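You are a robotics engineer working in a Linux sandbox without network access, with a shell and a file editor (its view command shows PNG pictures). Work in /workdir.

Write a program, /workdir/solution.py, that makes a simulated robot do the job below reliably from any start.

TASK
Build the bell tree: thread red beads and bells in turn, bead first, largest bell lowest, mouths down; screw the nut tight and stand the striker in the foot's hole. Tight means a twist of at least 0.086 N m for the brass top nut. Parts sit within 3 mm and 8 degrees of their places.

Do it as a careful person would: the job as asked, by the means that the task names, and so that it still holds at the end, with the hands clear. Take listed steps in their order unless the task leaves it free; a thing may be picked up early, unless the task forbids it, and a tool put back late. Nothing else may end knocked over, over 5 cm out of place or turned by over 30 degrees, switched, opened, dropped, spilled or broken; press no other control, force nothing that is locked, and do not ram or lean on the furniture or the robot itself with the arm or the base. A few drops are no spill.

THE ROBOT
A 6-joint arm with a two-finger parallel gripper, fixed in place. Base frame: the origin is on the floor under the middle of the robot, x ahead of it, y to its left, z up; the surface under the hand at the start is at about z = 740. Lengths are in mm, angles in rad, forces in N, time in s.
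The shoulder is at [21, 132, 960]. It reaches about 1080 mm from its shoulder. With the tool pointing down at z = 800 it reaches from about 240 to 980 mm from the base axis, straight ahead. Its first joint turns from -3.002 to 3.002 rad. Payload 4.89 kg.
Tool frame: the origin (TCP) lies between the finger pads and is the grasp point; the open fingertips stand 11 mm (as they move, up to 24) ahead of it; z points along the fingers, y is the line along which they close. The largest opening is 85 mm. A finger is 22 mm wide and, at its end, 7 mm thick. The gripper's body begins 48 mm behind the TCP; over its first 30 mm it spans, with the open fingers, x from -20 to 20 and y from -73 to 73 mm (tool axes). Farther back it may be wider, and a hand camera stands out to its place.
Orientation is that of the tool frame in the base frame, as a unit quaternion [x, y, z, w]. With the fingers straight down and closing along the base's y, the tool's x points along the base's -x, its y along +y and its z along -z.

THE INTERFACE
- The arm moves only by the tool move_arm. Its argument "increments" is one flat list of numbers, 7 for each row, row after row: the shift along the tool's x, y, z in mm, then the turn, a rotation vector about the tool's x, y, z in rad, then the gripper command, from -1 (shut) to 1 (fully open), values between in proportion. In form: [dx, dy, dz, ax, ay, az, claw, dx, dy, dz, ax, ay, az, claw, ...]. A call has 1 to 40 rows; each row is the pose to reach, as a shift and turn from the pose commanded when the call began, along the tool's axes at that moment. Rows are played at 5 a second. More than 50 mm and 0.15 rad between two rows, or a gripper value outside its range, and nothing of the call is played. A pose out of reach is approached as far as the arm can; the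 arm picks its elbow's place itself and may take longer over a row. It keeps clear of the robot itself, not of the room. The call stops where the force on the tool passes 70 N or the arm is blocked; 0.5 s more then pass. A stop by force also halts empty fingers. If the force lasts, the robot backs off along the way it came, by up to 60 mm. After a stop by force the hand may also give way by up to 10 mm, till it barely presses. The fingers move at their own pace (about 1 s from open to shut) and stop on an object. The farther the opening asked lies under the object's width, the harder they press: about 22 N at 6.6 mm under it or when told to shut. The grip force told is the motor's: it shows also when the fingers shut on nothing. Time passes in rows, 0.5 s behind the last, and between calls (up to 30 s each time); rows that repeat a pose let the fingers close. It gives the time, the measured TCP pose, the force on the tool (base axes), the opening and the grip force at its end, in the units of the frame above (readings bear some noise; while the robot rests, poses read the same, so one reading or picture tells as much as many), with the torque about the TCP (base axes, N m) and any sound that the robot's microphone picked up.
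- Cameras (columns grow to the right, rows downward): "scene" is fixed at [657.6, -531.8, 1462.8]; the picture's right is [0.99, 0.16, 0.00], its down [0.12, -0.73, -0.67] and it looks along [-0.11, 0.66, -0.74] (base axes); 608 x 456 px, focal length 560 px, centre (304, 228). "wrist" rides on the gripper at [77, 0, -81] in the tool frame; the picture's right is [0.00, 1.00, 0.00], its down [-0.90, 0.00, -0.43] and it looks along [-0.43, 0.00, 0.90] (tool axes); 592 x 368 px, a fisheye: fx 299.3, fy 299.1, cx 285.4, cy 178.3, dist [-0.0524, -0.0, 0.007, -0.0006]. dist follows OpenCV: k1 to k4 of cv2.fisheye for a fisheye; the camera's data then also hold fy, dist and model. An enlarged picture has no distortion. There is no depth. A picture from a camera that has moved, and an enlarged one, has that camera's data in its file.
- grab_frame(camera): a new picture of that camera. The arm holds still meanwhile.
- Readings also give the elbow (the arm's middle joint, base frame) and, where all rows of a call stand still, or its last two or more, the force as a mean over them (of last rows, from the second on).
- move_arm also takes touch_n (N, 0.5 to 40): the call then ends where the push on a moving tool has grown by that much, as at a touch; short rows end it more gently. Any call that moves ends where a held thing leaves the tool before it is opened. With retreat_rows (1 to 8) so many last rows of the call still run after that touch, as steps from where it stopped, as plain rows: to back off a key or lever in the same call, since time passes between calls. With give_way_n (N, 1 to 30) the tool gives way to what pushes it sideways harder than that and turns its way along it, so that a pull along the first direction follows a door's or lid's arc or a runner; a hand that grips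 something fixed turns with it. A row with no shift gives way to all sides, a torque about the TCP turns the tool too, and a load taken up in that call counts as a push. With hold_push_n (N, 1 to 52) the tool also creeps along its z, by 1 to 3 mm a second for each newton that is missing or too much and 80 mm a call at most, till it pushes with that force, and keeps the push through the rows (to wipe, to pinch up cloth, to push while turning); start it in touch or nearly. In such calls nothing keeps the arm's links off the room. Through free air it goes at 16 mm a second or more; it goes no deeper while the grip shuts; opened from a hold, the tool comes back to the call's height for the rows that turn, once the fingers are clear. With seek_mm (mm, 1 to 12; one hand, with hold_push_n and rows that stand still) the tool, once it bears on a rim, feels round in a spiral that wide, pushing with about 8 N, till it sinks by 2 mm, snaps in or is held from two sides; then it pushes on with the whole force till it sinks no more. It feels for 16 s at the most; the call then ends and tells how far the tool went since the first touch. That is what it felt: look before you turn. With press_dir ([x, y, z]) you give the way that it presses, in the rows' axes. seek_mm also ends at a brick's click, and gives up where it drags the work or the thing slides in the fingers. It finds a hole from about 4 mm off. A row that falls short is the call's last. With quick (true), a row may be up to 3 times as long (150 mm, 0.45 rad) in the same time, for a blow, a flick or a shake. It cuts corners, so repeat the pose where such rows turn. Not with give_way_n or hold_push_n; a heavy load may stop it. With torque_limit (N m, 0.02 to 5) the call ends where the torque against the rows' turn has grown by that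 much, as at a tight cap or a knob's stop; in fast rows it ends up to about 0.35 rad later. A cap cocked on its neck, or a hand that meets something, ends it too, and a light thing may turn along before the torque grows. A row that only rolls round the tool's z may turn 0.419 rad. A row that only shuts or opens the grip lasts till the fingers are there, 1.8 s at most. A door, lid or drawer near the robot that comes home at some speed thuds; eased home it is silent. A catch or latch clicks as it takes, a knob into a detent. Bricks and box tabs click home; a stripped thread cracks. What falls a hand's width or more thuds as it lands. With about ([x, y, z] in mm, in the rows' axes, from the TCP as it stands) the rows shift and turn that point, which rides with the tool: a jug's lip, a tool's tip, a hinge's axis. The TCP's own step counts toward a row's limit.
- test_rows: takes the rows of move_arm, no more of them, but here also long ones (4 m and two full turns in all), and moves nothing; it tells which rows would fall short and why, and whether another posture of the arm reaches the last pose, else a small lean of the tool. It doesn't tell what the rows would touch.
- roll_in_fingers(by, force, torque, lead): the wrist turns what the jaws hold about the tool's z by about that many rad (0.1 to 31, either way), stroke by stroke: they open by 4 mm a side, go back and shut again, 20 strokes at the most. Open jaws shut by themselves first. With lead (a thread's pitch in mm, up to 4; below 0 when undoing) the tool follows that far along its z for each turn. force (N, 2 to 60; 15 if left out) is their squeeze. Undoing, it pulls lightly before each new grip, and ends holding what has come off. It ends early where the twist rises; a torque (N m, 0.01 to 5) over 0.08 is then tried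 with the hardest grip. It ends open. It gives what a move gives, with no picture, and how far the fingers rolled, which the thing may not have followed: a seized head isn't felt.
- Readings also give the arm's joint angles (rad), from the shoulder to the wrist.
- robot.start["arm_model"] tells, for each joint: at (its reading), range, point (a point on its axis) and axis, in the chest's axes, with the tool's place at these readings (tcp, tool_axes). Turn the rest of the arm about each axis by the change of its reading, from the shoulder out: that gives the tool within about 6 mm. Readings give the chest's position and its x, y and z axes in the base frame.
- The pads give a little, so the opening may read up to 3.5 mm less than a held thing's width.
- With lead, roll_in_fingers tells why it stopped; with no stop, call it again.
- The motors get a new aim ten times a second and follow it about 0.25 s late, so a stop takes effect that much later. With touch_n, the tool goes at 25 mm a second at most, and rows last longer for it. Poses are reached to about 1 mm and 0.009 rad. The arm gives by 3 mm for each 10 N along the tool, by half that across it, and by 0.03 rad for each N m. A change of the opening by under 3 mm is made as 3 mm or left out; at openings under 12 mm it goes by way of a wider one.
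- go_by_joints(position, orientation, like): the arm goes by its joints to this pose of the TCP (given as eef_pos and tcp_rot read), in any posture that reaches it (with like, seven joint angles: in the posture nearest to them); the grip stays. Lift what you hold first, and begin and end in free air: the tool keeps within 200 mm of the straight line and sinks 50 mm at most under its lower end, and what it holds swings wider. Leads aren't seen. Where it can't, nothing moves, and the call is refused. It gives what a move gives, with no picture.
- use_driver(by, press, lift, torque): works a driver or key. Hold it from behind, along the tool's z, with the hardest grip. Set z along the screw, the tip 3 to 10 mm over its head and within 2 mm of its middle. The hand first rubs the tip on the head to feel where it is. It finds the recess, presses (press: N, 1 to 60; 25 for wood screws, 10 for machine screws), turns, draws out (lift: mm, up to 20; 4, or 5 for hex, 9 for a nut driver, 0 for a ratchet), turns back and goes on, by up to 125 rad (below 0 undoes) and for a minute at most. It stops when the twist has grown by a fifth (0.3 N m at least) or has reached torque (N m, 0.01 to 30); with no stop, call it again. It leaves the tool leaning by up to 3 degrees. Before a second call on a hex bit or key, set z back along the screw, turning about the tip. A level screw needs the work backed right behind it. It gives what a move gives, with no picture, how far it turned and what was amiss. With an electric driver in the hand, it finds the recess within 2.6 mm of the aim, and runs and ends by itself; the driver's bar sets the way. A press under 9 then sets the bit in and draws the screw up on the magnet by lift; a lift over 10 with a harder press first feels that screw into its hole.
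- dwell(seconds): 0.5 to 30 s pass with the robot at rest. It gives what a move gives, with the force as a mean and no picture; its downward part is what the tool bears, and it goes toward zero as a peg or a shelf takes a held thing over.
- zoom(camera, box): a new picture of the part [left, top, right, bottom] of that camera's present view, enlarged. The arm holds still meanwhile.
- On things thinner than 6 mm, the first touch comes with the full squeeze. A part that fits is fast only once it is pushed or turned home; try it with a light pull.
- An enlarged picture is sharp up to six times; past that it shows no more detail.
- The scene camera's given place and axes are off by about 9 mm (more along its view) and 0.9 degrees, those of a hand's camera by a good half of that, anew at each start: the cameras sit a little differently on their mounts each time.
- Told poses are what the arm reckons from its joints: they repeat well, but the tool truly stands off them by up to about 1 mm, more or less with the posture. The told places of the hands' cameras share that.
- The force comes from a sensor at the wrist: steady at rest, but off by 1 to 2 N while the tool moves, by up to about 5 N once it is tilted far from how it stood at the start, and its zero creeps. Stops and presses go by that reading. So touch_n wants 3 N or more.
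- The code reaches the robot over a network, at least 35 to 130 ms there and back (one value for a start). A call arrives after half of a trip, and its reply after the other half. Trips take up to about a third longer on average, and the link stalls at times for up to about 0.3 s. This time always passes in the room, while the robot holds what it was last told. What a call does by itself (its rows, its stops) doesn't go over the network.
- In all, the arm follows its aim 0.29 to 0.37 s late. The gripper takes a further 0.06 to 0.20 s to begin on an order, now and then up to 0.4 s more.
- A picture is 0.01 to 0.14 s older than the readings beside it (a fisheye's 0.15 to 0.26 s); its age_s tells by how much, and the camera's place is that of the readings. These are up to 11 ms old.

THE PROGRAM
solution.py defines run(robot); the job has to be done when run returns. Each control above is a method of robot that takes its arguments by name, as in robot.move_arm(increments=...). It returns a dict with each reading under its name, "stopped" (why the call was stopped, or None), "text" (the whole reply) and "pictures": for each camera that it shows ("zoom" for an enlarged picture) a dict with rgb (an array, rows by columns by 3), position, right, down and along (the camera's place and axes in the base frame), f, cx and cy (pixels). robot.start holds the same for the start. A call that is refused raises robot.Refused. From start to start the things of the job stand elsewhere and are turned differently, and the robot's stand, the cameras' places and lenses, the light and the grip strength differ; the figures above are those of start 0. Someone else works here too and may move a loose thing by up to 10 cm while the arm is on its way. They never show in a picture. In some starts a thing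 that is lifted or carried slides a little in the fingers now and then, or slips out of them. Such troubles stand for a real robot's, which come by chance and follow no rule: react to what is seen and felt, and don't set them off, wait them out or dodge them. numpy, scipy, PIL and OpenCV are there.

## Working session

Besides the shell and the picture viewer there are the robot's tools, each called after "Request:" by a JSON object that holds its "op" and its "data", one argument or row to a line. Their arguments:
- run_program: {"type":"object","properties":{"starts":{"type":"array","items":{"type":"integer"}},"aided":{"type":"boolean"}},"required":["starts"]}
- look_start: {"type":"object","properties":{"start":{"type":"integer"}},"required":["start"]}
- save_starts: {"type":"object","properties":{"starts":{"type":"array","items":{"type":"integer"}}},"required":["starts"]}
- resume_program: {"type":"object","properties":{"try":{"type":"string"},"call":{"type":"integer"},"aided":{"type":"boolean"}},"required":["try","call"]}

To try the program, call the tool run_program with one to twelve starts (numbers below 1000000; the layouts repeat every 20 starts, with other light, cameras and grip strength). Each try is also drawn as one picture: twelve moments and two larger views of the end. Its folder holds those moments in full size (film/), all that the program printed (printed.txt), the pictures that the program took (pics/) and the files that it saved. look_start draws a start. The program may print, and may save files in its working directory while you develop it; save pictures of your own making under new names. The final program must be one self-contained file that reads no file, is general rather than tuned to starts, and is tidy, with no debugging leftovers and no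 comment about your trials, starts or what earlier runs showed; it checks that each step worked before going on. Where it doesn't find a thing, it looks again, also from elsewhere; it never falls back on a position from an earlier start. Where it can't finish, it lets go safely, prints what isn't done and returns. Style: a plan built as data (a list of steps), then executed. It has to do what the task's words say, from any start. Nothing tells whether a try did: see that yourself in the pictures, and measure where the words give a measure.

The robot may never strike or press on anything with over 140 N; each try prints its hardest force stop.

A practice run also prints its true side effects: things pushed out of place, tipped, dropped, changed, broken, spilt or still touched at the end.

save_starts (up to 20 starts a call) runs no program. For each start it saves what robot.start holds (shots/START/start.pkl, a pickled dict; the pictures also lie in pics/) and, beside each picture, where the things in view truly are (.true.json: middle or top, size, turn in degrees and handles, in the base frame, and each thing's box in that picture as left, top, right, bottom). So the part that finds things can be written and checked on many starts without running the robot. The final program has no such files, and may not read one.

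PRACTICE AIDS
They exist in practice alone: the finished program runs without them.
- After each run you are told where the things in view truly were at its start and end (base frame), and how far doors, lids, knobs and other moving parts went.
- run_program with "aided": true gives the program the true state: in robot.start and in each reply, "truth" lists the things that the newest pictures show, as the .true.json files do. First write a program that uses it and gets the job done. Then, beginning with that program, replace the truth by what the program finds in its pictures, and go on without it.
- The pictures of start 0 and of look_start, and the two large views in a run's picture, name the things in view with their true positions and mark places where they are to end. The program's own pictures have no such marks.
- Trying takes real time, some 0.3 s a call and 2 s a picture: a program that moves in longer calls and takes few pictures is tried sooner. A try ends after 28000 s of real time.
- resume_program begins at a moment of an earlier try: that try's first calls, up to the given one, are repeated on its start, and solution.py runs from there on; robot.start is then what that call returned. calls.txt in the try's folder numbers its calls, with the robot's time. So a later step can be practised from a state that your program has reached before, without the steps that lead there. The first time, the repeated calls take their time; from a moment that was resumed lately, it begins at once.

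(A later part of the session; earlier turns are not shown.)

Request:
{"op": "run_program", "data": {
  "starts": [8,9,10,11,12,13,14,15,16,17,18,25],
  "aided": true
}}

```text
start 8: the program ran to its end; ended at 762 s after 487 calls; force stops 0; side effects: none; picture: runs/012_start8/film.png
truly, at the start (base frame, mm): bell tree stand middle [596.0, 9.0, 838.0], turned -92.0 degrees; red spacer bead middle [598.0, -125.0, 768.0], turned -90.0 degrees; largest chime bell middle [590.0, 260.0, 768.0], turned -84.0 degrees; red spacer bead middle [598.0, -190.0, 768.0], turned -90.0 degrees; large chime bell middle [687.0, 180.0, 768.0], turned -84.0 degrees; red spacer bead middle [598.0, -255.0, 768.0], turned -90.0 degrees; broad chime bell middle [512.0, 160.0, 768.0], turned -84.0 degrees; red spacer bead middle [533.0, -125.0, 768.0], turned -90.0 degrees; narrow chime bell middle [677.0, 269.0, 768.0], turned -84.0 degrees; red spacer bead middle [533.0, -190.0, 768.0], turned -90.0 degrees; little chime bell middle [502.0, 250.0, 768.0], turned -84.0 degrees; red spacer bead middle [533.0, -255.0, 768.0], turned -90.0 degrees; smallest chime bell middle [600.0, 170.0, 768.0], turned -84.0 degrees; wooden striker middle [666.0, -235.0, 791.0], turned -90.0 degrees; brass top nut middle [666.0, -145.0, 767.0], turned -90.0 degrees; bead board middle [598.0, -190.0, 752.0], turned -90.0 degrees
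truly, at the end (base frame, mm): bell tree stand middle [519.0, 14.0, 838.0], turned -92.0 degrees; largest chime bell middle [520.0, 14.0, 783.0], turned -80.0 degrees; large chime bell middle [520.0, 14.0, 810.0], turned -81.0 degrees; broad chime bell middle [519.0, 15.0, 837.0], turned -81.0 degrees; narrow chime bell middle [519.0, 14.0, 864.0], turned -82.0 degrees; little chime bell middle [520.0, 14.0, 891.0], turned -85.0 degrees; smallest chime bell middle [519.0, 14.0, 917.0], turned -85.0 degrees; wooden striker middle [518.0, -36.0, 794.0], turned -4.0 degrees; brass top nut middle [519.0, 14.0, 936.0], turned -117.0 degrees; bead board middle [598.0, -190.0, 752.0], turned -90.0 degrees; bell board middle [595.0, 215.0, 749.0], turned -84.0 degrees
While trying to find and measure the stand: the rod's tip isn't seen.
The bell tree is built.

start 9: the program ran to its end; ended at 759 s after 468 calls; force stops 0; side effects: none; picture: runs/012_start9/film.png
truly, at the start (base frame, mm): bell tree stand middle [763.0, 4.0, 838.0], turned -83.0 degrees; red spacer bead middle [739.0, -137.0, 768.0], turned -86.0 degrees; largest chime bell middle [740.0, 246.0, 768.0], turned -91.0 degrees; red spacer bead middle [743.0, -202.0, 768.0], turned -86.0 degrees; large chime bell middle [827.0, 155.0, 768.0], turned -91.0 degrees; red spacer bead middle [748.0, -267.0, 768.0], turned -86.0 degrees; broad chime bell middle [651.0, 158.0, 768.0], turned -91.0 degrees; red spacer bead middle [674.0, -141.0, 768.0], turned -86.0 degrees; narrow chime bell middle [828.0, 245.0, 768.0], turned -91.0 degrees; red spacer bead middle [679.0, -206.0, 768.0], turned -86.0 degrees; little chime bell middle [652.0, 248.0, 768.0], turned -91.0 degrees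; red spacer bead middle [683.0, -271.0, 768.0], turned -86.0 degrees; smallest chime bell middle [739.0, 156.0, 768.0], turned -91.0 degrees; wooden striker middle [814.0, -242.0, 791.0], turned -86.0 degrees; brass top nut middle [808.0, -152.0, 767.0], turned -86.0 degrees; bead board middle [743.0, -202.0, 752.0], turned -86.0 degrees
truly, at the end (base frame, mm): bell tree stand middle [763.0, 4.0, 838.0], turned -83.0 degrees; largest chime bell middle [763.0, 5.0, 783.0], turned -93.0 degrees; large chime bell middle [763.0, 4.0, 810.0], turned -98.0 degrees; broad chime bell middle [763.0, 4.0, 837.0], turned -93.0 degrees; narrow chime bell middle [763.0, 5.0, 864.0], turned -94.0 degrees; little chime bell middle [763.0, 4.0, 891.0], turned -94.0 degrees; smallest chime bell middle [763.0, 4.0, 917.0], turned -95.0 degrees; wooden striker middle [769.0, -45.0, 794.0], turned 11.0 degrees; brass top nut middle [763.0, 4.0, 936.0], turned -114.0 degrees; bell board middle [739.0, 201.0, 749.0], turned -91.0 degrees; bead board middle [743.0, -204.0, 752.0], turned -86.0 degrees
While trying to thread the largest bell: the largest bell slipped out of the fingers.
The bell tree is built.

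start 10: the program ran to its end; ended at 691 s after 447 calls; force stops 0; side effects: none; picture: runs/012_start10/film.png
truly, at the start (base frame, mm): bell tree stand middle [633.0, -38.0, 838.0], turned -89.0 degrees; red spacer bead middle [609.0, -178.0, 768.0], turned -96.0 degrees; largest chime bell middle [616.0, 197.0, 768.0], turned -89.0 degrees; red spacer bead middle [602.0, -243.0, 768.0], turned -96.0 degrees; large chime bell middle [705.0, 108.0, 768.0], turned -89.0 degrees; red spacer bead middle [596.0, -308.0, 768.0], turned -96.0 degrees; broad chime bell middle [529.0, 106.0, 768.0], turned -89.0 degrees; red spacer bead middle [544.0, -172.0, 768.0], turned -96.0 degrees; narrow chime bell middle [704.0, 198.0, 768.0], turned -89.0 degrees; red spacer bead middle [538.0, -237.0, 768.0], turned -96.0 degrees; little chime bell middle [528.0, 196.0, 768.0], turned -89.0 degrees; red spacer bead middle [532.0, -301.0, 768.0], turned -96.0 degrees; smallest chime bell middle [617.0, 107.0, 768.0], turned -89.0 degrees; wooden striker middle [666.0, -294.0, 791.0], turned -96.0 degrees; brass top nut middle [674.0, -205.0, 767.0], turned -96.0 degrees; bead board middle [602.0, -243.0, 752.0], turned -96.0 degrees
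truly, at the end (base frame, mm): bell tree stand middle [633.0, -38.0, 838.0], turned -89.0 degrees; largest chime bell middle [633.0, -37.0, 783.0], turned -87.0 degrees; large chime bell middle [633.0, -38.0, 810.0], turned -88.0 degrees; broad chime bell middle [634.0, -38.0, 837.0], turned -88.0 degrees; narrow chime bell middle [633.0, -38.0, 864.0], turned -89.0 degrees; little chime bell middle [634.0, -38.0, 891.0], turned -91.0 degrees; smallest chime bell middle [633.0, -38.0, 917.0], turned -91.0 degrees; wooden striker middle [634.0, -88.0, 794.0], turned -5.0 degrees; brass top nut middle [633.0, -38.0, 936.0], turned -135.0 degrees; bell board middle [616.0, 152.0, 749.0], turned -89.0 degrees; bead board middle [602.0, -243.0, 752.0], turned -96.0 degrees
The bell tree is built.

start 11: the program ran to its end; ended at 737 s after 499 calls; force stops 0; side effects: none; picture: runs/012_start11/film.png
truly, at the start (base frame, mm): bell tree stand middle [574.0, 14.0, 838.0], turned -79.0 degrees; red spacer bead middle [595.0, -138.0, 768.0], turned -90.0 degrees; largest chime bell middle [624.0, 253.0, 768.0], turned -87.0 degrees; red spacer bead middle [595.0, -203.0, 768.0], turned -90.0 degrees; large chime bell middle [717.0, 169.0, 768.0], turned -87.0 degrees; red spacer bead middle [596.0, -268.0, 768.0], turned -90.0 degrees; broad chime bell middle [541.0, 159.0, 768.0], turned -87.0 degrees; red spacer bead middle [530.0, -139.0, 768.0], turned -90.0 degrees; narrow chime bell middle [712.0, 258.0, 768.0], turned -87.0 degrees; red spacer bead middle [530.0, -204.0, 768.0], turned -90.0 degrees; little chime bell middle [536.0, 249.0, 768.0], turned -87.0 degrees; red spacer bead middle [531.0, -269.0, 768.0], turned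 -90.0 degrees; smallest chime bell middle [629.0, 164.0, 768.0], turned -87.0 degrees; wooden striker middle [664.0, -248.0, 791.0], turned -90.0 degrees; brass top nut middle [663.0, -158.0, 767.0], turned -90.0 degrees; bead board middle [595.0, -203.0, 752.0], turned -90.0 degrees
truly, at the end (base frame, mm): bell tree stand middle [574.0, 14.0, 838.0], turned -79.0 degrees; largest chime bell middle [575.0, 14.0, 783.0], turned -86.0 degrees; large chime bell middle [574.0, 14.0, 810.0], turned -88.0 degrees; broad chime bell middle [574.0, 13.0, 837.0], turned -88.0 degrees; narrow chime bell middle [574.0, 14.0, 864.0], turned -82.0 degrees; little chime bell middle [574.0, 13.0, 891.0], turned -89.0 degrees; smallest chime bell middle [574.0, 13.0, 917.0], turned -91.0 degrees; wooden striker middle [584.0, -36.0, 794.0], turned 8.0 degrees; brass top nut middle [574.0, 14.0, 936.0], turned -118.0 degrees; bell board middle [627.0, 209.0, 749.0], turned -87.0 degrees; bead board middle [595.0, -203.0, 752.0], turned -90.0 degrees
While trying to thread the largest bell: the largest bell slipped out of the fingers.
While trying to thread the narrow bell: the narrow bell slipped out of the fingers.
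The bell tree is built.

start 12: the program ran to its end; ended at 702 s after 457 calls; force stops 0; side effects: none; picture: runs/012_start12/film.png
truly, at the start (base frame, mm): bell tree stand middle [745.0, -43.0, 838.0], turned -85.0 degrees; red spacer bead middle [699.0, -173.0, 768.0], turned -92.0 degrees; largest chime bell middle [718.0, 205.0, 768.0], turned -82.0 degrees; red spacer bead middle [697.0, -238.0, 768.0], turned -92.0 degrees; large chime bell middle [818.0, 129.0, 768.0], turned -82.0 degrees; red spacer bead middle [694.0, -303.0, 768.0], turned -92.0 degrees; broad chime bell middle [644.0, 103.0, 768.0], turned -82.0 degrees; red spacer bead middle [634.0, -170.0, 768.0], turned -92.0 degrees; narrow chime bell middle [805.0, 218.0, 768.0], turned -82.0 degrees; red spacer bead middle [632.0, -235.0, 768.0], turned -92.0 degrees; little chime bell middle [631.0, 192.0, 768.0], turned -82.0 degrees; red spacer bead middle [629.0, -300.0, 768.0], turned -92.0 degrees; smallest chime bell middle [731.0, 116.0, 768.0], turned -82.0 degrees; wooden striker middle [763.0, -286.0, 791.0], turned -92.0 degrees; brass top nut middle [767.0, -196.0, 767.0], turned -92.0 degrees
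truly, at the end (base frame, mm): bell tree stand middle [745.0, -43.0, 838.0], turned -85.0 degrees; largest chime bell middle [746.0, -43.0, 783.0], turned -89.0 degrees; large chime bell middle [745.0, -43.0, 810.0], turned -89.0 degrees; broad chime bell middle [745.0, -44.0, 837.0], turned -88.0 degrees; narrow chime bell middle [745.0, -43.0, 864.0], turned -86.0 degrees; little chime bell middle [746.0, -43.0, 891.0], turned -85.0 degrees; smallest chime bell middle [745.0, -43.0, 917.0], turned -85.0 degrees; wooden striker middle [750.0, -93.0, 794.0], turned 5.0 degrees; brass top nut middle [745.0, -43.0, 936.0], turned -126.0 degrees; bead board middle [697.0, -238.0, 752.0], turned -92.0 degrees; bell board middle [725.0, 161.0, 749.0], turned -82.0 degrees
The bell tree is built.

start 13: the program ran to its end; ended at 332 s after 303 calls; force stops 0; side effects: none; picture: runs/012_start13/film.png
truly, at the start (base frame, mm): bell tree stand middle [650.0, 65.0, 838.0], turned -91.0 degrees; red spacer bead middle [648.0, -75.0, 768.0], turned -90.0 degrees; largest chime bell middle [668.0, 308.0, 768.0], turned -84.0 degrees; red spacer bead middle [648.0, -140.0, 768.0], turned -90.0 degrees; large chime bell middle [766.0, 229.0, 768.0], turned -84.0 degrees; red spacer bead middle [648.0, -205.0, 768.0], turned -90.0 degrees; broad chime bell middle [591.0, 209.0, 768.0], turned -84.0 degrees; red spacer bead middle [583.0, -75.0, 768.0], turned -90.0 degrees; narrow chime bell middle [756.0, 318.0, 768.0], turned -84.0 degrees; red spacer bead middle [583.0, -140.0, 768.0], turned -90.0 degrees; little chime bell middle [581.0, 298.0, 768.0], turned -84.0 degrees; red spacer bead middle [583.0, -205.0, 768.0], turned -90.0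 degrees; smallest chime bell middle [678.0, 219.0, 768.0], turned -84.0 degrees; wooden striker middle [716.0, -185.0, 791.0], turned -90.0 degrees; brass top nut middle [716.0, -95.0, 767.0], turned -90.0 degrees
truly, at the end (base frame, mm): bell tree stand middle [650.0, 65.0, 838.0], turned -91.0 degrees; largest chime bell middle [651.0, 65.0, 783.0], turned -82.0 degrees; red spacer bead middle [648.0, -140.0, 768.0], turned -90.0 degrees; large chime bell middle [739.0, 161.0, 762.0], turned -83.0 degrees; red spacer bead middle [648.0, -205.0, 768.0], turned -90.0 degrees; broad chime bell middle [591.0, 209.0, 768.0], turned -84.0 degrees; red spacer bead middle [651.0, 65.0, 803.0], turned -102.0 degrees; narrow chime bell middle [756.0, 318.0, 768.0], turned -84.0 degrees; red spacer bead middle [583.0, -140.0, 768.0], turned -90.0 degrees; little chime bell middle [581.0, 298.0, 768.0], turned -84.0 degrees; red spacer bead middle [583.0, -205.0, 768.0], turned -90.0 degrees; smallest chime bell middle [678.0, 219.0, 768.0], turned -84.0 degrees; wooden striker middle [716.0, -185.0, 791.0], turned -90.0 degrees; brass top nut middle [716.0, -95.0, 767.0], turned -90.0 degrees; bead board middle [648.0, -140.0, 752.0], turned -90.0 degrees
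truly, parts that move: large keepsake box lid turns from 0 (shut) to 102 (open) degrees: 102 at the start, 102 to 102 on the way, 102 at the end
While trying to thread the largest bell: the largest bell slipped out of the fingers.
While trying to thread the large bell: the large bell slipped out of the fingers.
While trying to thread the large bell: the large bell slipped out of the fingers.
While trying to thread the large bell: no large bell is found.
Not done: thread the large bell; thread the bead; thread the broad bell; thread the bead; thread the narrow bell; thread the bead; thread the little bell; thread the bead; thread the smallest bell; screw the nut tight; stand the striker in the foot's hole.

start 14: the program ran to its end; ended at 701 s after 457 calls; force stops 0; side effects: none; picture: runs/012_start14/film.png
truly, at the start (base frame, mm): bell tree stand middle [691.0, 97.0, 838.0], turned -87.0 degrees; red spacer bead middle [695.0, -38.0, 768.0], turned -92.0 degrees; largest chime bell middle [719.0, 345.0, 768.0], turned -92.0 degrees; red spacer bead middle [692.0, -103.0, 768.0], turned -92.0 degrees; large chime bell middle [804.0, 251.0, 768.0], turned -92.0 degrees; red spacer bead middle [690.0, -168.0, 768.0], turned -92.0 degrees; broad chime bell middle [628.0, 258.0, 768.0], turned -92.0 degrees; red spacer bead middle [630.0, -35.0, 768.0], turned -92.0 degrees; narrow chime bell middle [807.0, 341.0, 768.0], turned -92.0 degrees; red spacer bead middle [627.0, -100.0, 768.0], turned -92.0 degrees; little chime bell middle [631.0, 348.0, 768.0], turned -92.0 degrees; red spacer bead middle [625.0, -165.0, 768.0], turned -92.0 degrees; smallest chime bell middle [716.0, 255.0, 768.0], turned -92.0 degrees; wooden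 striker middle [759.0, -150.0, 791.0], turned -92.0 degrees; brass top nut middle [762.0, -60.0, 767.0], turned -92.0 degrees; bead board middle [692.0, -103.0, 752.0], turned -92.0 degrees
truly, at the end (base frame, mm): bell tree stand middle [691.0, 97.0, 838.0], turned -87.0 degrees; largest chime bell middle [691.0, 97.0, 783.0], turned -90.0 degrees; large chime bell middle [691.0, 97.0, 810.0], turned -90.0 degrees; broad chime bell middle [690.0, 97.0, 837.0], turned -92.0 degrees; narrow chime bell middle [690.0, 97.0, 864.0], turned -92.0 degrees; little chime bell middle [691.0, 97.0, 891.0], turned -96.0 degrees; smallest chime bell middle [691.0, 96.0, 917.0], turned -94.0 degrees; wooden striker middle [694.0, 47.0, 794.0], turned -7.0 degrees; brass top nut middle [691.0, 97.0, 936.0], turned -129.0 degrees; bead board middle [692.0, -103.0, 752.0], turned -92.0 degrees; bell board middle [718.0, 300.0, 749.0], turned -92.0 degrees
The bell tree is built.

start 15: the program ran to its end; ended at 719 s after 476 calls; force stops 0; side effects: none; picture: runs/012_start15/film.png
truly, at the start (base frame, mm): bell tree stand middle [760.0, 11.0, 838.0], turned -83.0 degrees; red spacer bead middle [740.0, -144.0, 768.0], turned -90.0 degrees; largest chime bell middle [758.0, 250.0, 768.0], turned -90.0 degrees; red spacer bead middle [740.0, -209.0, 768.0], turned -90.0 degrees; large chime bell middle [846.0, 160.0, 768.0], turned -90.0 degrees; red spacer bead middle [740.0, -274.0, 768.0], turned -90.0 degrees; broad chime bell middle [670.0, 160.0, 768.0], turned -90.0 degrees; red spacer bead middle [675.0, -144.0, 768.0], turned -90.0 degrees; narrow chime bell middle [846.0, 250.0, 768.0], turned -90.0 degrees; red spacer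 bead middle [675.0, -209.0, 768.0], turned -90.0 degrees; little chime bell middle [670.0, 250.0, 768.0], turned -90.0 degrees; red spacer bead middle [675.0, -274.0, 768.0], turned -90.0 degrees; smallest chime bell middle [758.0, 160.0, 768.0], turned -90.0 degrees; wooden striker middle [808.0, -254.0, 791.0], turned -90.0 degrees; brass top nut middle [808.0, -164.0, 767.0], turned -90.0 degrees; bead board middle [740.0, -209.0, 752.0], turned -90.0 degrees
truly, at the end (base frame, mm): bell tree stand middle [760.0, 11.0, 838.0], turned -83.0 degrees; largest chime bell middle [760.0, 10.0, 783.0], turned -157.0 degrees; large chime bell middle [760.0, 10.0, 810.0], turned -96.0 degrees; broad chime bell middle [760.0, 11.0, 837.0], turned -93.0 degrees; narrow chime bell middle [760.0, 10.0, 864.0], turned -93.0 degrees; little chime bell middle [760.0, 11.0, 891.0], turned -95.0 degrees; smallest chime bell middle [760.0, 10.0, 917.0], turned -94.0 degrees; wooden striker middle [766.0, -39.0, 794.0], turned 7.0 degrees; brass top nut middle [760.0, 11.0, 936.0], turned -120.0 degrees; bell board middle [758.0, 205.0, 749.0], turned -90.0 degrees; bead board middle [740.0, -209.0, 752.0], turned -90.0 degrees
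While trying to thread the largest bell: the largest bell slipped out of the fingers.
The bell tree is built.

start 16: the program ran to its end; ended at 803 s after 561 calls; force stops 0; side effects: none; picture: runs/012_start16/film.png
truly, at the start (base frame, mm): bell tree stand middle [688.0, 14.0, 838.0], turned -94.0 degrees; red spacer bead middle [687.0, -122.0, 768.0], turned -87.0 degrees; largest chime bell middle [697.0, 248.0, 768.0], turned -93.0 degrees; red spacer bead middle [690.0, -187.0, 768.0], turned -87.0 degrees; large chime bell middle [780.0, 153.0, 768.0], turned -93.0 degrees; red spacer bead middle [694.0, -252.0, 768.0], turned -87.0 degrees; broad chime bell middle [604.0, 163.0, 768.0], turned -93.0 degrees; red spacer bead middle [622.0, -126.0, 768.0], turned -87.0 degrees; narrow chime bell middle [785.0, 243.0, 768.0], turned -93.0 degrees; red spacer bead middle [625.0, -191.0, 768.0], turned -87.0 degrees; little chime bell middle [610.0, 253.0, 768.0], turned -93.0 degrees; red spacer bead middle [629.0, -256.0, 768.0], turned -87.0 degrees; smallest chime bell middle [692.0, 158.0, 768.0], turned -93.0 degrees; wooden striker middle [760.0, -229.0, 791.0], turned -87.0 degrees; brass top nut middle [756.0, -139.0, 767.0], turned -87.0 degrees; yellow baby t-shirt middle [486.0, -657.0, 772.0], its own corners (two of the hem, then the upper outer ends) [[451.0, -601.0, 742.0], [465.0, -641.0, 742.0], [437.0, -736.0, 744.0], [579.0, -620.0, 741.0]], the middle of its top edge [532.0, -736.0, 749.0], 25% lying open
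truly, at the end (base frame, mm): bell tree stand middle [689.0, 14.0, 838.0], turned -95.0 degrees; largest chime bell middle [689.0, 14.0, 783.0], turned -102.0 degrees; large chime bell middle [689.0, 14.0, 810.0], turned -99.0 degrees; broad chime bell middle [688.0, 14.0, 837.0], turned -98.0 degrees; narrow chime bell middle [689.0, 14.0, 864.0], turned -97.0 degrees; little chime bell middle [688.0, 14.0, 891.0], turned -98.0 degrees; smallest chime bell middle [689.0, 14.0, 917.0], turned -97.0 degrees; wooden striker middle [685.0, -36.0, 794.0], turned -1.0 degrees; brass top nut middle [689.0, 14.0, 936.0], turned -120.0 degrees; bell board middle [695.0, 203.0, 749.0], turned -93.0 degrees; bead board middle [690.0, -187.0, 752.0], turned -87.0 degrees
While trying to thread the large bell: the large bell slipped out of the fingers.
While trying to thread the bead: the bead slipped out of the fingers.
While trying to thread the bead: the fingers met something.
While trying to thread the little bell: the little bell slipped out of the fingers.
The bell tree is built.

start 17: the program ran to its end; ended at 718 s after 456 calls; force stops 0; side effects: none; picture: runs/012_start17/film.png
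truly, at the start (base frame, mm): bell tree stand middle [694.0, 122.0, 838.0], turned -91.0 degrees; red spacer bead middle [707.0, -30.0, 768.0], turned -95.0 degrees; largest chime bell middle [718.0, 355.0, 768.0], turned -92.0 degrees; red spacer bead middle [701.0, -94.0, 768.0], turned -95.0 degrees; large chime bell middle [803.0, 262.0, 768.0], turned -92.0 degrees; red spacer bead middle [695.0, -159.0, 768.0], turned -95.0 degrees; broad chime bell middle [627.0, 269.0, 768.0], turned -92.0 degrees; red spacer bead middle [642.0, -24.0, 768.0], turned -95.0 degrees; narrow chime bell middle [806.0, 352.0, 768.0], turned -92.0 degrees; red spacer bead middle [636.0, -89.0, 768.0], turned -95.0 degrees; little chime bell middle [630.0, 359.0, 768.0], turned -92.0 degrees; red spacer bead middle [630.0, -153.0, 768.0], turned -95.0 degrees; smallest chime bell middle [715.0, 265.0, 768.0], turned -92.0 degrees; wooden striker middle [764.0, -146.0, 791.0], turned -95.0 degrees; brass top nut middle [773.0, -56.0, 767.0], turned -95.0 degrees; bead board middle [701.0, -94.0, 752.0], turned -95.0 degrees
truly, at the end (base frame, mm): bell tree stand middle [694.0, 122.0, 838.0], turned -91.0 degrees; largest chime bell middle [694.0, 122.0, 783.0], turned -87.0 degrees; large chime bell middle [694.0, 122.0, 810.0], turned -87.0 degrees; broad chime bell middle [694.0, 122.0, 837.0], turned -89.0 degrees; narrow chime bell middle [694.0, 123.0, 864.0], turned -91.0 degrees; little chime bell middle [694.0, 122.0, 891.0], turned -106.0 degrees; smallest chime bell middle [693.0, 122.0, 917.0], turned -95.0 degrees; wooden striker middle [693.0, 72.0, 794.0], turned -15.0 degrees; brass top nut middle [694.0, 122.0, 936.0], turned -131.0 degrees; bell board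 middle [717.0, 310.0, 749.0], turned -92.0 degrees; bead board middle [701.0, -95.0, 752.0], turned -95.0 degrees
The bell tree is built.

start 18: the program ran to its end; ended at 762 s after 483 calls; force stops 0; side effects: none; picture: runs/012_start18/film.png
truly, at the start (base frame, mm): bell tree stand middle [694.0, 20.0, 838.0], turned -83.0 degrees; red spacer bead middle [698.0, -125.0, 768.0], turned -90.0 degrees; largest chime bell middle [708.0, 250.0, 768.0], turned -90.0 degrees; red spacer bead middle [698.0, -190.0, 768.0], turned -90.0 degrees; large chime bell middle [796.0, 160.0, 768.0], turned -90.0 degrees; red spacer bead middle [698.0, -255.0, 768.0], turned -90.0 degrees; broad chime bell middle [620.0, 160.0, 768.0], turned -90.0 degrees; red spacer bead middle [633.0, -125.0, 768.0], turned -90.0 degrees; narrow chime bell middle [796.0, 250.0, 768.0], turned -90.0 degrees; red spacer bead middle [633.0, -190.0, 768.0], turned -90.0 degrees; little chime bell middle [620.0, 250.0, 768.0], turned -90.0 degrees; red spacer bead middle [633.0, -255.0, 768.0], turned -90.0 degrees; smallest chime bell middle [708.0, 160.0, 768.0], turned -90.0 degrees; wooden striker middle [766.0, -235.0, 791.0], turned -90.0 degrees; brass top nut middle [766.0, -145.0, 767.0], turned -90.0 degrees; bell board middle [708.0, 205.0, 749.0], turned -90.0 degrees
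truly, at the end (base frame, mm): bell tree stand middle [694.0, 20.0, 838.0], turned -84.0 degrees; largest chime bell middle [694.0, 20.0, 783.0], turned -93.0 degrees; large chime bell middle [694.0, 20.0, 810.0], turned -94.0 degrees; broad chime bell middle [694.0, 20.0, 837.0], turned -94.0 degrees; narrow chime bell middle [694.0, 20.0, 864.0], turned -94.0 degrees; little chime bell middle [694.0, 20.0, 891.0], turned -95.0 degrees; smallest chime bell middle [694.0, 19.0, 917.0], turned -96.0 degrees; wooden striker middle [700.0, -30.0, 794.0], turned 2.0 degrees; brass top nut middle [694.0, 20.0, 936.0], turned 64.0 degrees; bell board middle [708.0, 205.0, 749.0], turned -90.0 degrees; bead board middle [698.0, -190.0, 752.0], turned -90.0 degrees
The bell tree is built.

start 25: the program ran to its end; ended at 710 s after 446 calls; force stops 0; side effects: none; picture: runs/012_start25/film.png
truly, at the start (base frame, mm): bell tree stand middle [420.0, 654.0, 838.0], turned -36.0 degrees; red spacer bead middle [511.0, 547.0, 768.0], turned -45.0 degrees; largest chime bell middle [244.0, 814.0, 768.0], turned -43.0 degrees; red spacer bead middle [557.0, 501.0, 768.0], turned -45.0 degrees; large chime bell middle [370.0, 817.0, 768.0], turned -43.0 degrees; red spacer bead middle [603.0, 455.0, 768.0], turned -45.0 degrees; broad chime bell middle [250.0, 689.0, 768.0], turned -43.0 degrees; red spacer bead middle [465.0, 501.0, 768.0], turned -45.0 degrees; narrow chime bell middle [304.0, 879.0, 768.0], turned -43.0 degrees; red spacer bead middle [511.0, 455.0, 768.0], turned -45.0 degrees; little chime bell middle [184.0, 750.0, 768.0], turned -43.0 degrees; red spacer bead middle [557.0, 409.0, 768.0], turned -45.0 degrees;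 smallest chime bell middle [310.0, 753.0, 768.0], turned -43.0 degrees; wooden striker middle [637.0, 517.0, 791.0], turned -45.0 degrees; brass top nut middle [573.0, 581.0, 767.0], turned -45.0 degrees; bell board middle [277.0, 784.0, 749.0], turned -43.0 degrees
truly, at the end (base frame, mm): bell tree stand middle [420.0, 654.0, 838.0], turned -36.0 degrees; largest chime bell middle [420.0, 654.0, 783.0], turned -39.0 degrees; large chime bell middle [420.0, 654.0, 810.0], turned -41.0 degrees; broad chime bell middle [419.0, 654.0, 837.0], turned -43.0 degrees; narrow chime bell middle [420.0, 653.0, 864.0], turned -44.0 degrees; little chime bell middle [420.0, 653.0, 891.0], turned -45.0 degrees; smallest chime bell middle [419.0, 653.0, 917.0], turned -46.0 degrees; wooden striker middle [460.0, 624.0, 794.0], turned 40.0 degrees; brass top nut middle [420.0, 654.0, 936.0], turned -81.0 degrees; bead board middle [557.0, 501.0, 752.0], turned -45.0 degrees; bell board middle [277.0, 784.0, 749.0], turned -43.0 degrees
The bell tree is built.
```

```bash
cd /workdir && ls && ls runs | tail -30 && wc -l src/*
```

```text
__pycache__
an.py
base.py
cal1.py
col1.py
ed.py
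ld.py
m.png
me9.pkl
meas.py
mk.sh
mont.py
ov.txt
ov0.png
ov1.png
overview.py
pics
prof.pkl
prof.py
prof2.py
prof3.py
runs
shots
solution.py
src
src_v1
start0
t1.py
t2.py
t3.py
v1.py
003_start0
004_start0
005_start0
006_start0
007_start1
007_start12
007_start19
007_start5
008_start1
009_start1
010_start2
010_start3
010_start4
010_start5
010_start6
010_start7
011_start6
011_start7
012_start10
012_start11
012_start12
012_start13
012_start14
012_start15
012_start16
012_start17
012_start18
012_start25
012_start8
012_start9
  104 src/a_head.py
  272 src/b_vision.py
  175 src/c_arm.py
  503 src/d_job.py
   42 src/z_dev.py
 1096 total
```

```bash
cd /workdir && cat src/a_head.py src/b_vision.py
```

```text
"""Build the bell tree: thread beads and bells, screw on the nut, stand the striker in the foot.

Lengths are in mm, angles in rad, forces in N; places are in the robot's base frame.
"""
from contextlib import suppress
from dataclasses import dataclass, field
from functools import partial

import cv2
import numpy as np
from scipy.optimize import least_squares
from scipy.spatial.transform import Rotation

UP = np.array([0.0, 0.0, 1.0])
LEVEL = np.eye(3)[:2]  # the two horizontal directions
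DIRECTIONS = np.array([(np.cos(a), np.sin(a)) for a in np.linspace(0, 2 * np.pi, 48, endpoint=False)])

# ---------------------------------------------------------------- the kit

TABLE_Z = 740.0     # a first guess; the height is measured at the stand
BOARD_HEIGHT = 18.0
FOOT_RADIUS, FOOT_HEIGHT = 66.0, 26.0
ROD_RADIUS, ROD_LENGTH = 3.0, 171.0
THREAD_LENGTH, THREAD_PITCH = 10.0, 1.0
STACK_PITCH = 26.8  # what a bead and a bell add to the stack
HOLE_OFFSET, HOLE_DEPTH = 50.0, 20.0  # the striker's hole in the foot
STRIKER_SUNK = 15.0  # how deep the striker stands in its board
NUT_TORQUE = 0.13  # N m; half as much again as counts as tight


@dataclass(frozen=True)
class Kind:
    """A turned part. Its profile lists (radius, height) from its lower end up."""
    name: str
    colour: str
    profile: tuple
    grip_width: float

    @property
    def radius(self):
        return max(r for r, _ in self.profile)

    @property
    def height(self):
        return max(z for _, z in self.profile)


def bell(name, diameter):
    r = diameter / 2
    profile = ((r + 0.4, 0), (r - 2.6, 11.7), (1.08 * r - 5.3, 13.3), (7.4, 19.3), (6, 20))
    return Kind(name + " bell", "brass", profile, diameter - 1.7)


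BEAD = Kind("bead", "red", ((6.5, 0), (8.1, 1.7), (9, 5), (9, 15), (8.1, 18.3), (6.5, 20)), 18)
BELLS = [bell("largest", 58), bell("large", 52.8), bell("broad", 47.6),
         bell("narrow", 42.4), bell("little", 37.2), bell("smallest", 32)]
NUT = Kind("nut", "brass", ((9.6, 0), (9.6, 11.9), (6.1, 14.5), (3.5, 17), (0.1, 18)), 19)
STRIKER = Kind("striker", "wood", ((3.5, 0), (9, 62), (9, 77), (7, 81)), 18)  # as much as stands out of its board
ROD_TIP = Kind("rod tip", "brass", ((3, -10), (3, -1.1), (1.9, 0)), 6)
STRIKER_TIP = Kind("striker's tip", "wood", ((3.5, -10), (3.5, -1), (2.5, 0)), 7)
STRIKER_HEAD = Kind("striker's head", "wood", ((9, -19), (9, -4), (7, 0)), 18)
HOLE_RING = Kind("hole", "brass", ((8.2, 0), (8.2, 0.3)), 16)
KINDS = [BEAD, *BELLS, NUT, STRIKER]


@dataclass(eq=False)
class Part:
    """A part: the middle of its lower end, its axis, and the outlines that it was fitted to, with their mean error."""
    kind: Kind
    base: np.ndarray
    axis: np.ndarray = field(default_factory=UP.copy)
    seen: tuple = ()
    misfit: float = 0.0

    @property
    def middle(self):
        return self.base + self.axis * self.kind.height / 2

    def surface(self, margin=0.0):
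        side = unit(np.cross(self.axis, [1, 0, 0] if abs(self.axis[0]) < 0.9 else [0, 1, 0]))
        ring = DIRECTIONS @ [side, np.cross(self.axis, side)]
        return np.vstack([self.base + z * self.axis + (r + margin) * ring for r, z in self.kind.profile])


def unit(v):
    return np.asarray(v, float) / np.linalg.norm(v)


def heading(yaw):
    return np.array([np.cos(yaw), np.sin(yaw), 0.0])


def level(point, z):
    return np.array([point[0], point[1], z], float)


def gap(a, b):
    """Horizontal distance."""
    return float(np.hypot(a[0] - b[0], a[1] - b[1]))


def circle(centre, radius, count=16):
    return np.array([centre + radius * heading(a) for a in np.linspace(0, 2 * np.pi, count, endpoint=False)])


# ---------------------------------------------------------------- pictures

COLOURS = {"red": (-25, 12, 0.36), "wood": (10, 31, 0.2), "brass": (30, 62, 0.42)}  # hue from, to; least saturation


def white_balance(rgb):
    """Channel gains that turn the picture's bright, nearly grey surfaces grey."""
    pixels = cv2.GaussianBlur(rgb, (0, 0), 1.5)[::2, ::2].reshape(-1, 3) + 1.0
    pixels = pixels[(pixels.max(1) < 245) & (pixels.mean(1) >= np.median(pixels.mean(1)))]
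    tints = np.log(pixels[:, [0, 2]] / pixels[:, [1]])
    tints = tints[(tints.sum(1) > -0.33) & (np.abs(tints).max(1) < 0.4)]
    if len(tints) < 100:
        return np.ones(3)
    tint = np.median(tints, 0)
    for reach in (0.15, 0.1, 0.1):
        near = tints[np.linalg.norm(tints - tint, axis=1) < reach]
        tint = np.median(near, 0) if len(near) else tint
    return np.exp([-tint[0], 0, -tint[1]])


class View:
    """A picture with its camera. The mount error is a shift and a turn along the camera's axes."""

    def __init__(self, picture, gains=(1, 1, 1), mount_error=np.zeros(6)):
        self.picture, self.gains = picture, gains
        axes = np.column_stack([picture["right"], picture["down"], picture["along"]])
        self.origin = picture["position"] + axes @ mount_error[:3]
        self.axes = axes @ Rotation.from_rotvec(mount_error[3:]).as_matrix()
        self.focal = picture["f"]
        self.centre = np.array([picture["cx"], picture["cy"]])
        self.size = np.array(picture["rgb"].shape[1::-1])
        self.hsv = None

    def pixel(self, points):
        local = (np.asarray(points, float) - self.origin) @ self.axes
        if self.picture.get("model") == "fisheye":
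            off = np.linalg.norm(local[..., :2], axis=-1, keepdims=True) + 1e-9
            angle = np.arctan2(off, local[..., 2:])
            bent = angle * np.polyval([*self.picture["dist"][::-1], 1], angle ** 2)
            return self.centre + self.focal * local[..., :2] * bent / off
        return self.centre + self.focal * local[..., :2] / np.maximum(local[..., 2:], 1e-6)

    def point(self, pixels, z):
        """Where the rays of pixels in an undistorted picture meet the height z."""
        slope = (np.asarray(pixels, float) - self.centre) / self.focal
        ray = np.concatenate([slope, np.ones_like(slope[..., :1])], -1) @ self.axes.T
        return self.origin + ray * (z - self.origin[2]) / np.minimum(ray[..., 2:], -1e-6)

    def scale(self, point):
        """Pixels per mm at a point."""
        return self.focal / max((point - self.origin) @ self.axes[:, 2], 1.0)

    def shows(self, points):
        pixels = self.pixel(points)
        return bool(np.all((pixels > 0) & (pixels < self.size - 1)))

    def sample(self, image, points):
        """The image's values at a two-dimensional array of points."""
        return cv2.remap(image, self.pixel(points).astype(np.float32), None, cv2.INTER_LINEAR)

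    def mask(self, colour):
        if self.hsv is None:
            smooth = cv2.GaussianBlur(self.picture["rgb"].astype(np.float32), (0, 0), 0.8)
            self.hsv = cv2.cvtColor(smooth * np.float32(self.gains) / 255, cv2.COLOR_RGB2HSV)
        low, high, saturation = COLOURS[colour]
        hue = (self.hsv[..., 0] + 180) % 360 - 180
        return ((hue > low) & (hue < high) & (self.hsv[..., 1] > saturation) & (self.hsv[..., 2] > 0.05)).astype(np.uint8)


class Outline:
    """How far a blob reaches in each direction of its picture, leaving out sides that are cut off."""

    def __init__(self, view, blob, cut):
        self.view = view
        contours = cv2.findContours(blob.astype(np.uint8), cv2.RETR_EXTERNAL, cv2.CHAIN_APPROX_NONE)[0]
        edge = max(contours, key=len)[:, 0]
        self.middle = cv2.minEnclosingCircle(edge)[0]
        reach = edge @ DIRECTIONS.T
        at_cut = cut[edge[:, 1], edge[:, 0]] | np.any((edge < 2) | (edge > view.size - 3), axis=1)
        free = ~at_cut[reach.argmax(0)]
        self.directions, self.reach = DIRECTIONS[free], reach.max(0)[free] + 0.5

    def facing(self, direction, cosine, least):
        """Keep the side that faces a direction of the picture. None if fewer than least directions are left."""
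        keep = self.directions @ direction > cosine
        self.directions, self.reach = self.directions[keep], self.reach[keep]
        return self if keep.sum() >= least else None

    def errors(self, part):
        """By how many mm the part would reach beyond the blob."""
        reach = (self.view.pixel(part.surface()) @ self.directions.T).max(0)
        return (reach - self.reach) / self.view.scale(part.middle)


def disc(radius):
    return cv2.getStructuringElement(cv2.MORPH_ELLIPSE, (2 * max(int(radius), 1) + 1,) * 2)


def grown(mask, radius):
    return cv2.dilate(mask.astype(np.uint8), disc(radius)) > 0


def filled(mask, scale):
    """The mask without specks, and with its bores and highlights filled in."""
    mask = cv2.morphologyEx(mask, cv2.MORPH_OPEN, disc(0.3 * scale))
    mask = cv2.morphologyEx(mask, cv2.MORPH_CLOSE, disc(0.8 * scale))
    contours = cv2.findContours(mask, cv2.RETR_EXTERNAL, cv2.CHAIN_APPROX_SIMPLE)[0]
    return cv2.drawContours(np.zeros_like(mask), contours, -1, 1, cv2.FILLED)


def outlines(view, colour, scale, least_radius=5.5):
    """The outlines of the round blobs of a colour; blobs that run together are split."""
    mask = filled(view.mask(colour), scale)
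    labels = cv2.connectedComponents(mask)[1]
    depth = cv2.distanceTransform(mask, cv2.DIST_L2, 5)
    rows, columns = np.indices(mask.shape)
    cores = []
    while depth.max() > least_radius * scale and len(cores) < 40:
        row, column = np.unravel_index(depth.argmax(), depth.shape)
        beyond = np.hypot(rows - row, columns - column) - depth[row, column]
        cores.append((labels[row, column], beyond, depth[row, column]))
        depth[(beyond < 0.6 * depth + 1) & (labels == labels[row, column])] = 0
    found = []
    for label, beyond, radius in cores:
        whole = labels == label
        blob = whole.copy() if colour == "wood" else whole & (beyond < 1.1 * radius)
        for other_label, other, _ in cores:
            if other_label == label and other is not beyond:
                blob &= beyond < other
        found.append(Outline(view, blob, grown(whole & ~blob, 2)))
    return [outline for outline in found if len(outline.reach) >= 20]


def blob_at(mask, view, part):
    """The blob of the mask that covers the part's place best, or None."""
    labels = cv2.connectedComponents(mask)[1]
    place = cv2.fillConvexPoly(np.zeros_like(mask), cv2.convexHull(view.pixel(part.surface()).astype(np.int32)), 1)
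    covered = labels[(place > 0) & (labels > 0)]
    return labels == np.bincount(covered).argmax() if len(covered) > 0.15 * place.sum() else None


def offsets(view, point, direction):
    """How many mm each pixel lies from a point: across a direction, and along it. Also that direction in the picture."""
    along = unit(view.pixel(point + direction) - view.pixel(point))
    offset = (np.dstack(np.indices(view.size[::-1])[::-1]) - view.pixel(point)) / view.scale(point)
    return np.abs(offset @ [along[1], -along[0]]), offset @ along, along


def held_outline(view, part):
    """The near and far edges of a part between the fingers, whose pads take on its colour; or None."""
    scale = view.scale(part.middle)
    lane = offsets(view, part.middle, view.axes[:, 1])[0] < 0.62 * part.kind.radius
    blob = blob_at(filled(view.mask(part.kind.colour) * lane, scale), view, part)
    if blob is None:
        return None
    outline = Outline(view, blob, grown(~lane, 0.1 * part.kind.radius * scale))
    return outline if len(outline.reach) >= 6 else None


def top_outline(view, part):
    """The upper edge of a part that stands on the stand, without the rod; or None."""
    scale = view.scale(part.middle)
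    across, along, upward = offsets(view, part.middle, UP)
    lane = (across < part.kind.radius + 6) & (along < part.kind.radius + part.kind.height)
    mask = filled(view.mask(part.kind.colour) * lane, scale)
    if part.kind.colour == "brass":
        mask = cv2.morphologyEx(mask, cv2.MORPH_OPEN, disc((ROD_RADIUS + 1) * scale))
    blob = blob_at(mask, view, part)
    return None if blob is None else Outline(view, blob, grown(~lane, 2)).facing(upward, 0.7, least=5)


def end_outline(view, colour, end, outward):
    """The outline of the free end of a thin shaft, or None."""
    labels = cv2.connectedComponents(filled(view.mask(colour), view.scale(end)))[1]
    across, along, ahead = offsets(view, end, outward)
    lane = (across < 10) & (np.abs(along) < 14)
    shaft = labels[lane & (along < -8) & (labels > 0)]
    if not len(shaft):
        return None
    whole = labels == np.bincount(shaft).argmax()
    blob = whole & lane & (along > along[whole & lane].max() - 6)
    return Outline(view, blob, grown(whole & ~lane, 2)).facing(ahead, -0.01, least=20)


def fit(guess, seen, shifts=np.eye(3), turns=()):
    """Shift the part along the given directions, and turn it about the given axes, onto its outlines."""
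    shifts, turns = np.reshape(shifts, (-1, 3)), np.reshape(turns, (-1, 3))

    def posed(x):
        axis = Rotation.from_rotvec(x[len(shifts):] @ turns / 10).apply(guess.axis)
        return Part(guess.kind, guess.middle + x[:len(shifts)] @ shifts - axis * guess.kind.height / 2, axis)

    def errors(x):
        part = posed(x)
        return np.concatenate([outline.errors(part) for outline in seen])

    x = least_squares(errors, np.zeros(len(shifts) + len(turns)), method="lm", max_nfev=60).x
    result = least_squares(errors, x, loss="cauchy", f_scale=0.4, max_nfev=20)
    part = posed(result.x)
    part.seen, part.misfit = tuple(seen), float(np.abs(result.fun).mean())
    return part


def find_rod(view, foot_z, around, reach):
    """The place on the foot where a thin upright brass line stands, or None."""
    steps = np.arange(-reach, reach, 2.5)
    places = np.dstack([*np.meshgrid(around[0] + steps, around[1] + steps), np.full((len(steps),) * 2, foot_z)])
    brass = cv2.GaussianBlur(view.mask("brass").astype(np.float32), (0, 0), 0.8)
    aside = np.cross(places - view.origin, UP)
    aside *= 11 / (np.linalg.norm(aside, axis=2, keepdims=True) + 1e-6)
    score = 0
    heights = np.linspace(3, ROD_LENGTH - 3, 24)
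    for height in heights:
        line = places + height * UP
        flanks = (view.sample(brass, line + aside) + view.sample(brass, line - aside)) / 2
        score = score + (view.sample(brass, line) - flanks) / len(heights)
    grey = cv2.cvtColor(view.picture["rgb"], cv2.COLOR_RGB2GRAY).astype(np.float32) + 5
    speckle = cv2.blur(np.abs(grey / cv2.GaussianBlur(grey, (0, 0), 2) - 1), (3, 3))
    speckled = (view.sample(speckle, places) > 0.04).astype(np.float32)
    kernel = disc(FOOT_RADIUS / 2.5).astype(np.float32)
    score *= cv2.filter2D(speckled, -1, kernel / kernel.sum())
    best = np.unravel_index(score.argmax(), score.shape)
    return places[best] if score[best] > 0.15 else None


def speckles(view, foot, reach, resolution=2.5):
    """Places and descriptors of the speckles in the plane of the foot's top."""
    steps = np.arange(-reach - 10, reach + 10, 1 / resolution)
    x, y = np.meshgrid(steps, steps)
    grey = cv2.cvtColor(view.picture["rgb"], cv2.COLOR_RGB2GRAY)
    plan = cv2.normalize(view.sample(grey, foot + np.dstack([x, y, 0 * x])), None, 0, 255, cv2.NORM_MINMAX)
    points, descriptors = cv2.SIFT_create(1500).detectAndCompute(plan, (np.hypot(x, y) < reach).astype(np.uint8))
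    places = [[*((np.array(point.pt) - 0.25) / resolution + steps[0]), 0] for point in points]
    return foot + np.reshape(places, (-1, 3)), descriptors


def match_speckles(first, second):
    """The places of the speckles that both sets have in common, or None."""
    if min(len(first[0]), len(second[0])) < 30:
        return None
    pairs = [(a.queryIdx, a.trainIdx) for a, b in cv2.BFMatcher().knnMatch(first[1], second[1], k=2)
             if a.distance < 0.8 * b.distance]
    if len(pairs) < 30:
        return None
    a, b = first[0][[i for i, _ in pairs]], second[0][[j for _, j in pairs]]
    agree = cv2.estimateAffine2D(a[:, :2].copy(), b[:, :2].copy(), ransacReprojThreshold=0.6)[1][:, 0] > 0
    return (a[agree], b[agree]) if agree.sum() >= 30 else None


def calibrate(pictures, gains, foot):
    """The hand camera's mount error, the foot's height and the rod's tip, from several pictures of the stand.

    Also gives the largest disagreement between the pictures in mm; None if the stand isn't seen.
    """
    views = [View(picture, gains) for picture in pictures]
    marks = [speckles(view, foot, FOOT_RADIUS - 5) for view in views]
    matches = [match_speckles(marks[0], other) for other in marks[1:]]
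    if any(match is None for match in matches):
        return None
    pixels = [(views[0].pixel(a[::len(a) // 30]), view.pixel(b[::len(b) // 30]))
              for view, (a, b) in zip(views[1:], matches)]

    def errors(x):
        fixed = [View(picture, gains, x[:6]) for picture in pictures]
        apart = [(fixed[0].point(a, x[6]) - view.point(b, x[6]))[:, :2] for view, (a, b) in zip(fixed[1:], pixels)]
        shifts = np.array([np.zeros(2)] + [d.mean(0) for d in apart])
        return np.concatenate([(shifts - shifts.mean(0)).ravel(), *[(d - d.mean(0)).ravel() * 0.4 for d in apart], x[:3] / 50])

    x = least_squares(errors, [0, 0, 0, 0, 0, 0, foot[2]], x_scale=[1, 1, 1, 0.01, 0.01, 0.01, 1]).x
    return x[:6], x[6], float(np.abs(errors(x)[:2 * len(views)]).max())
```

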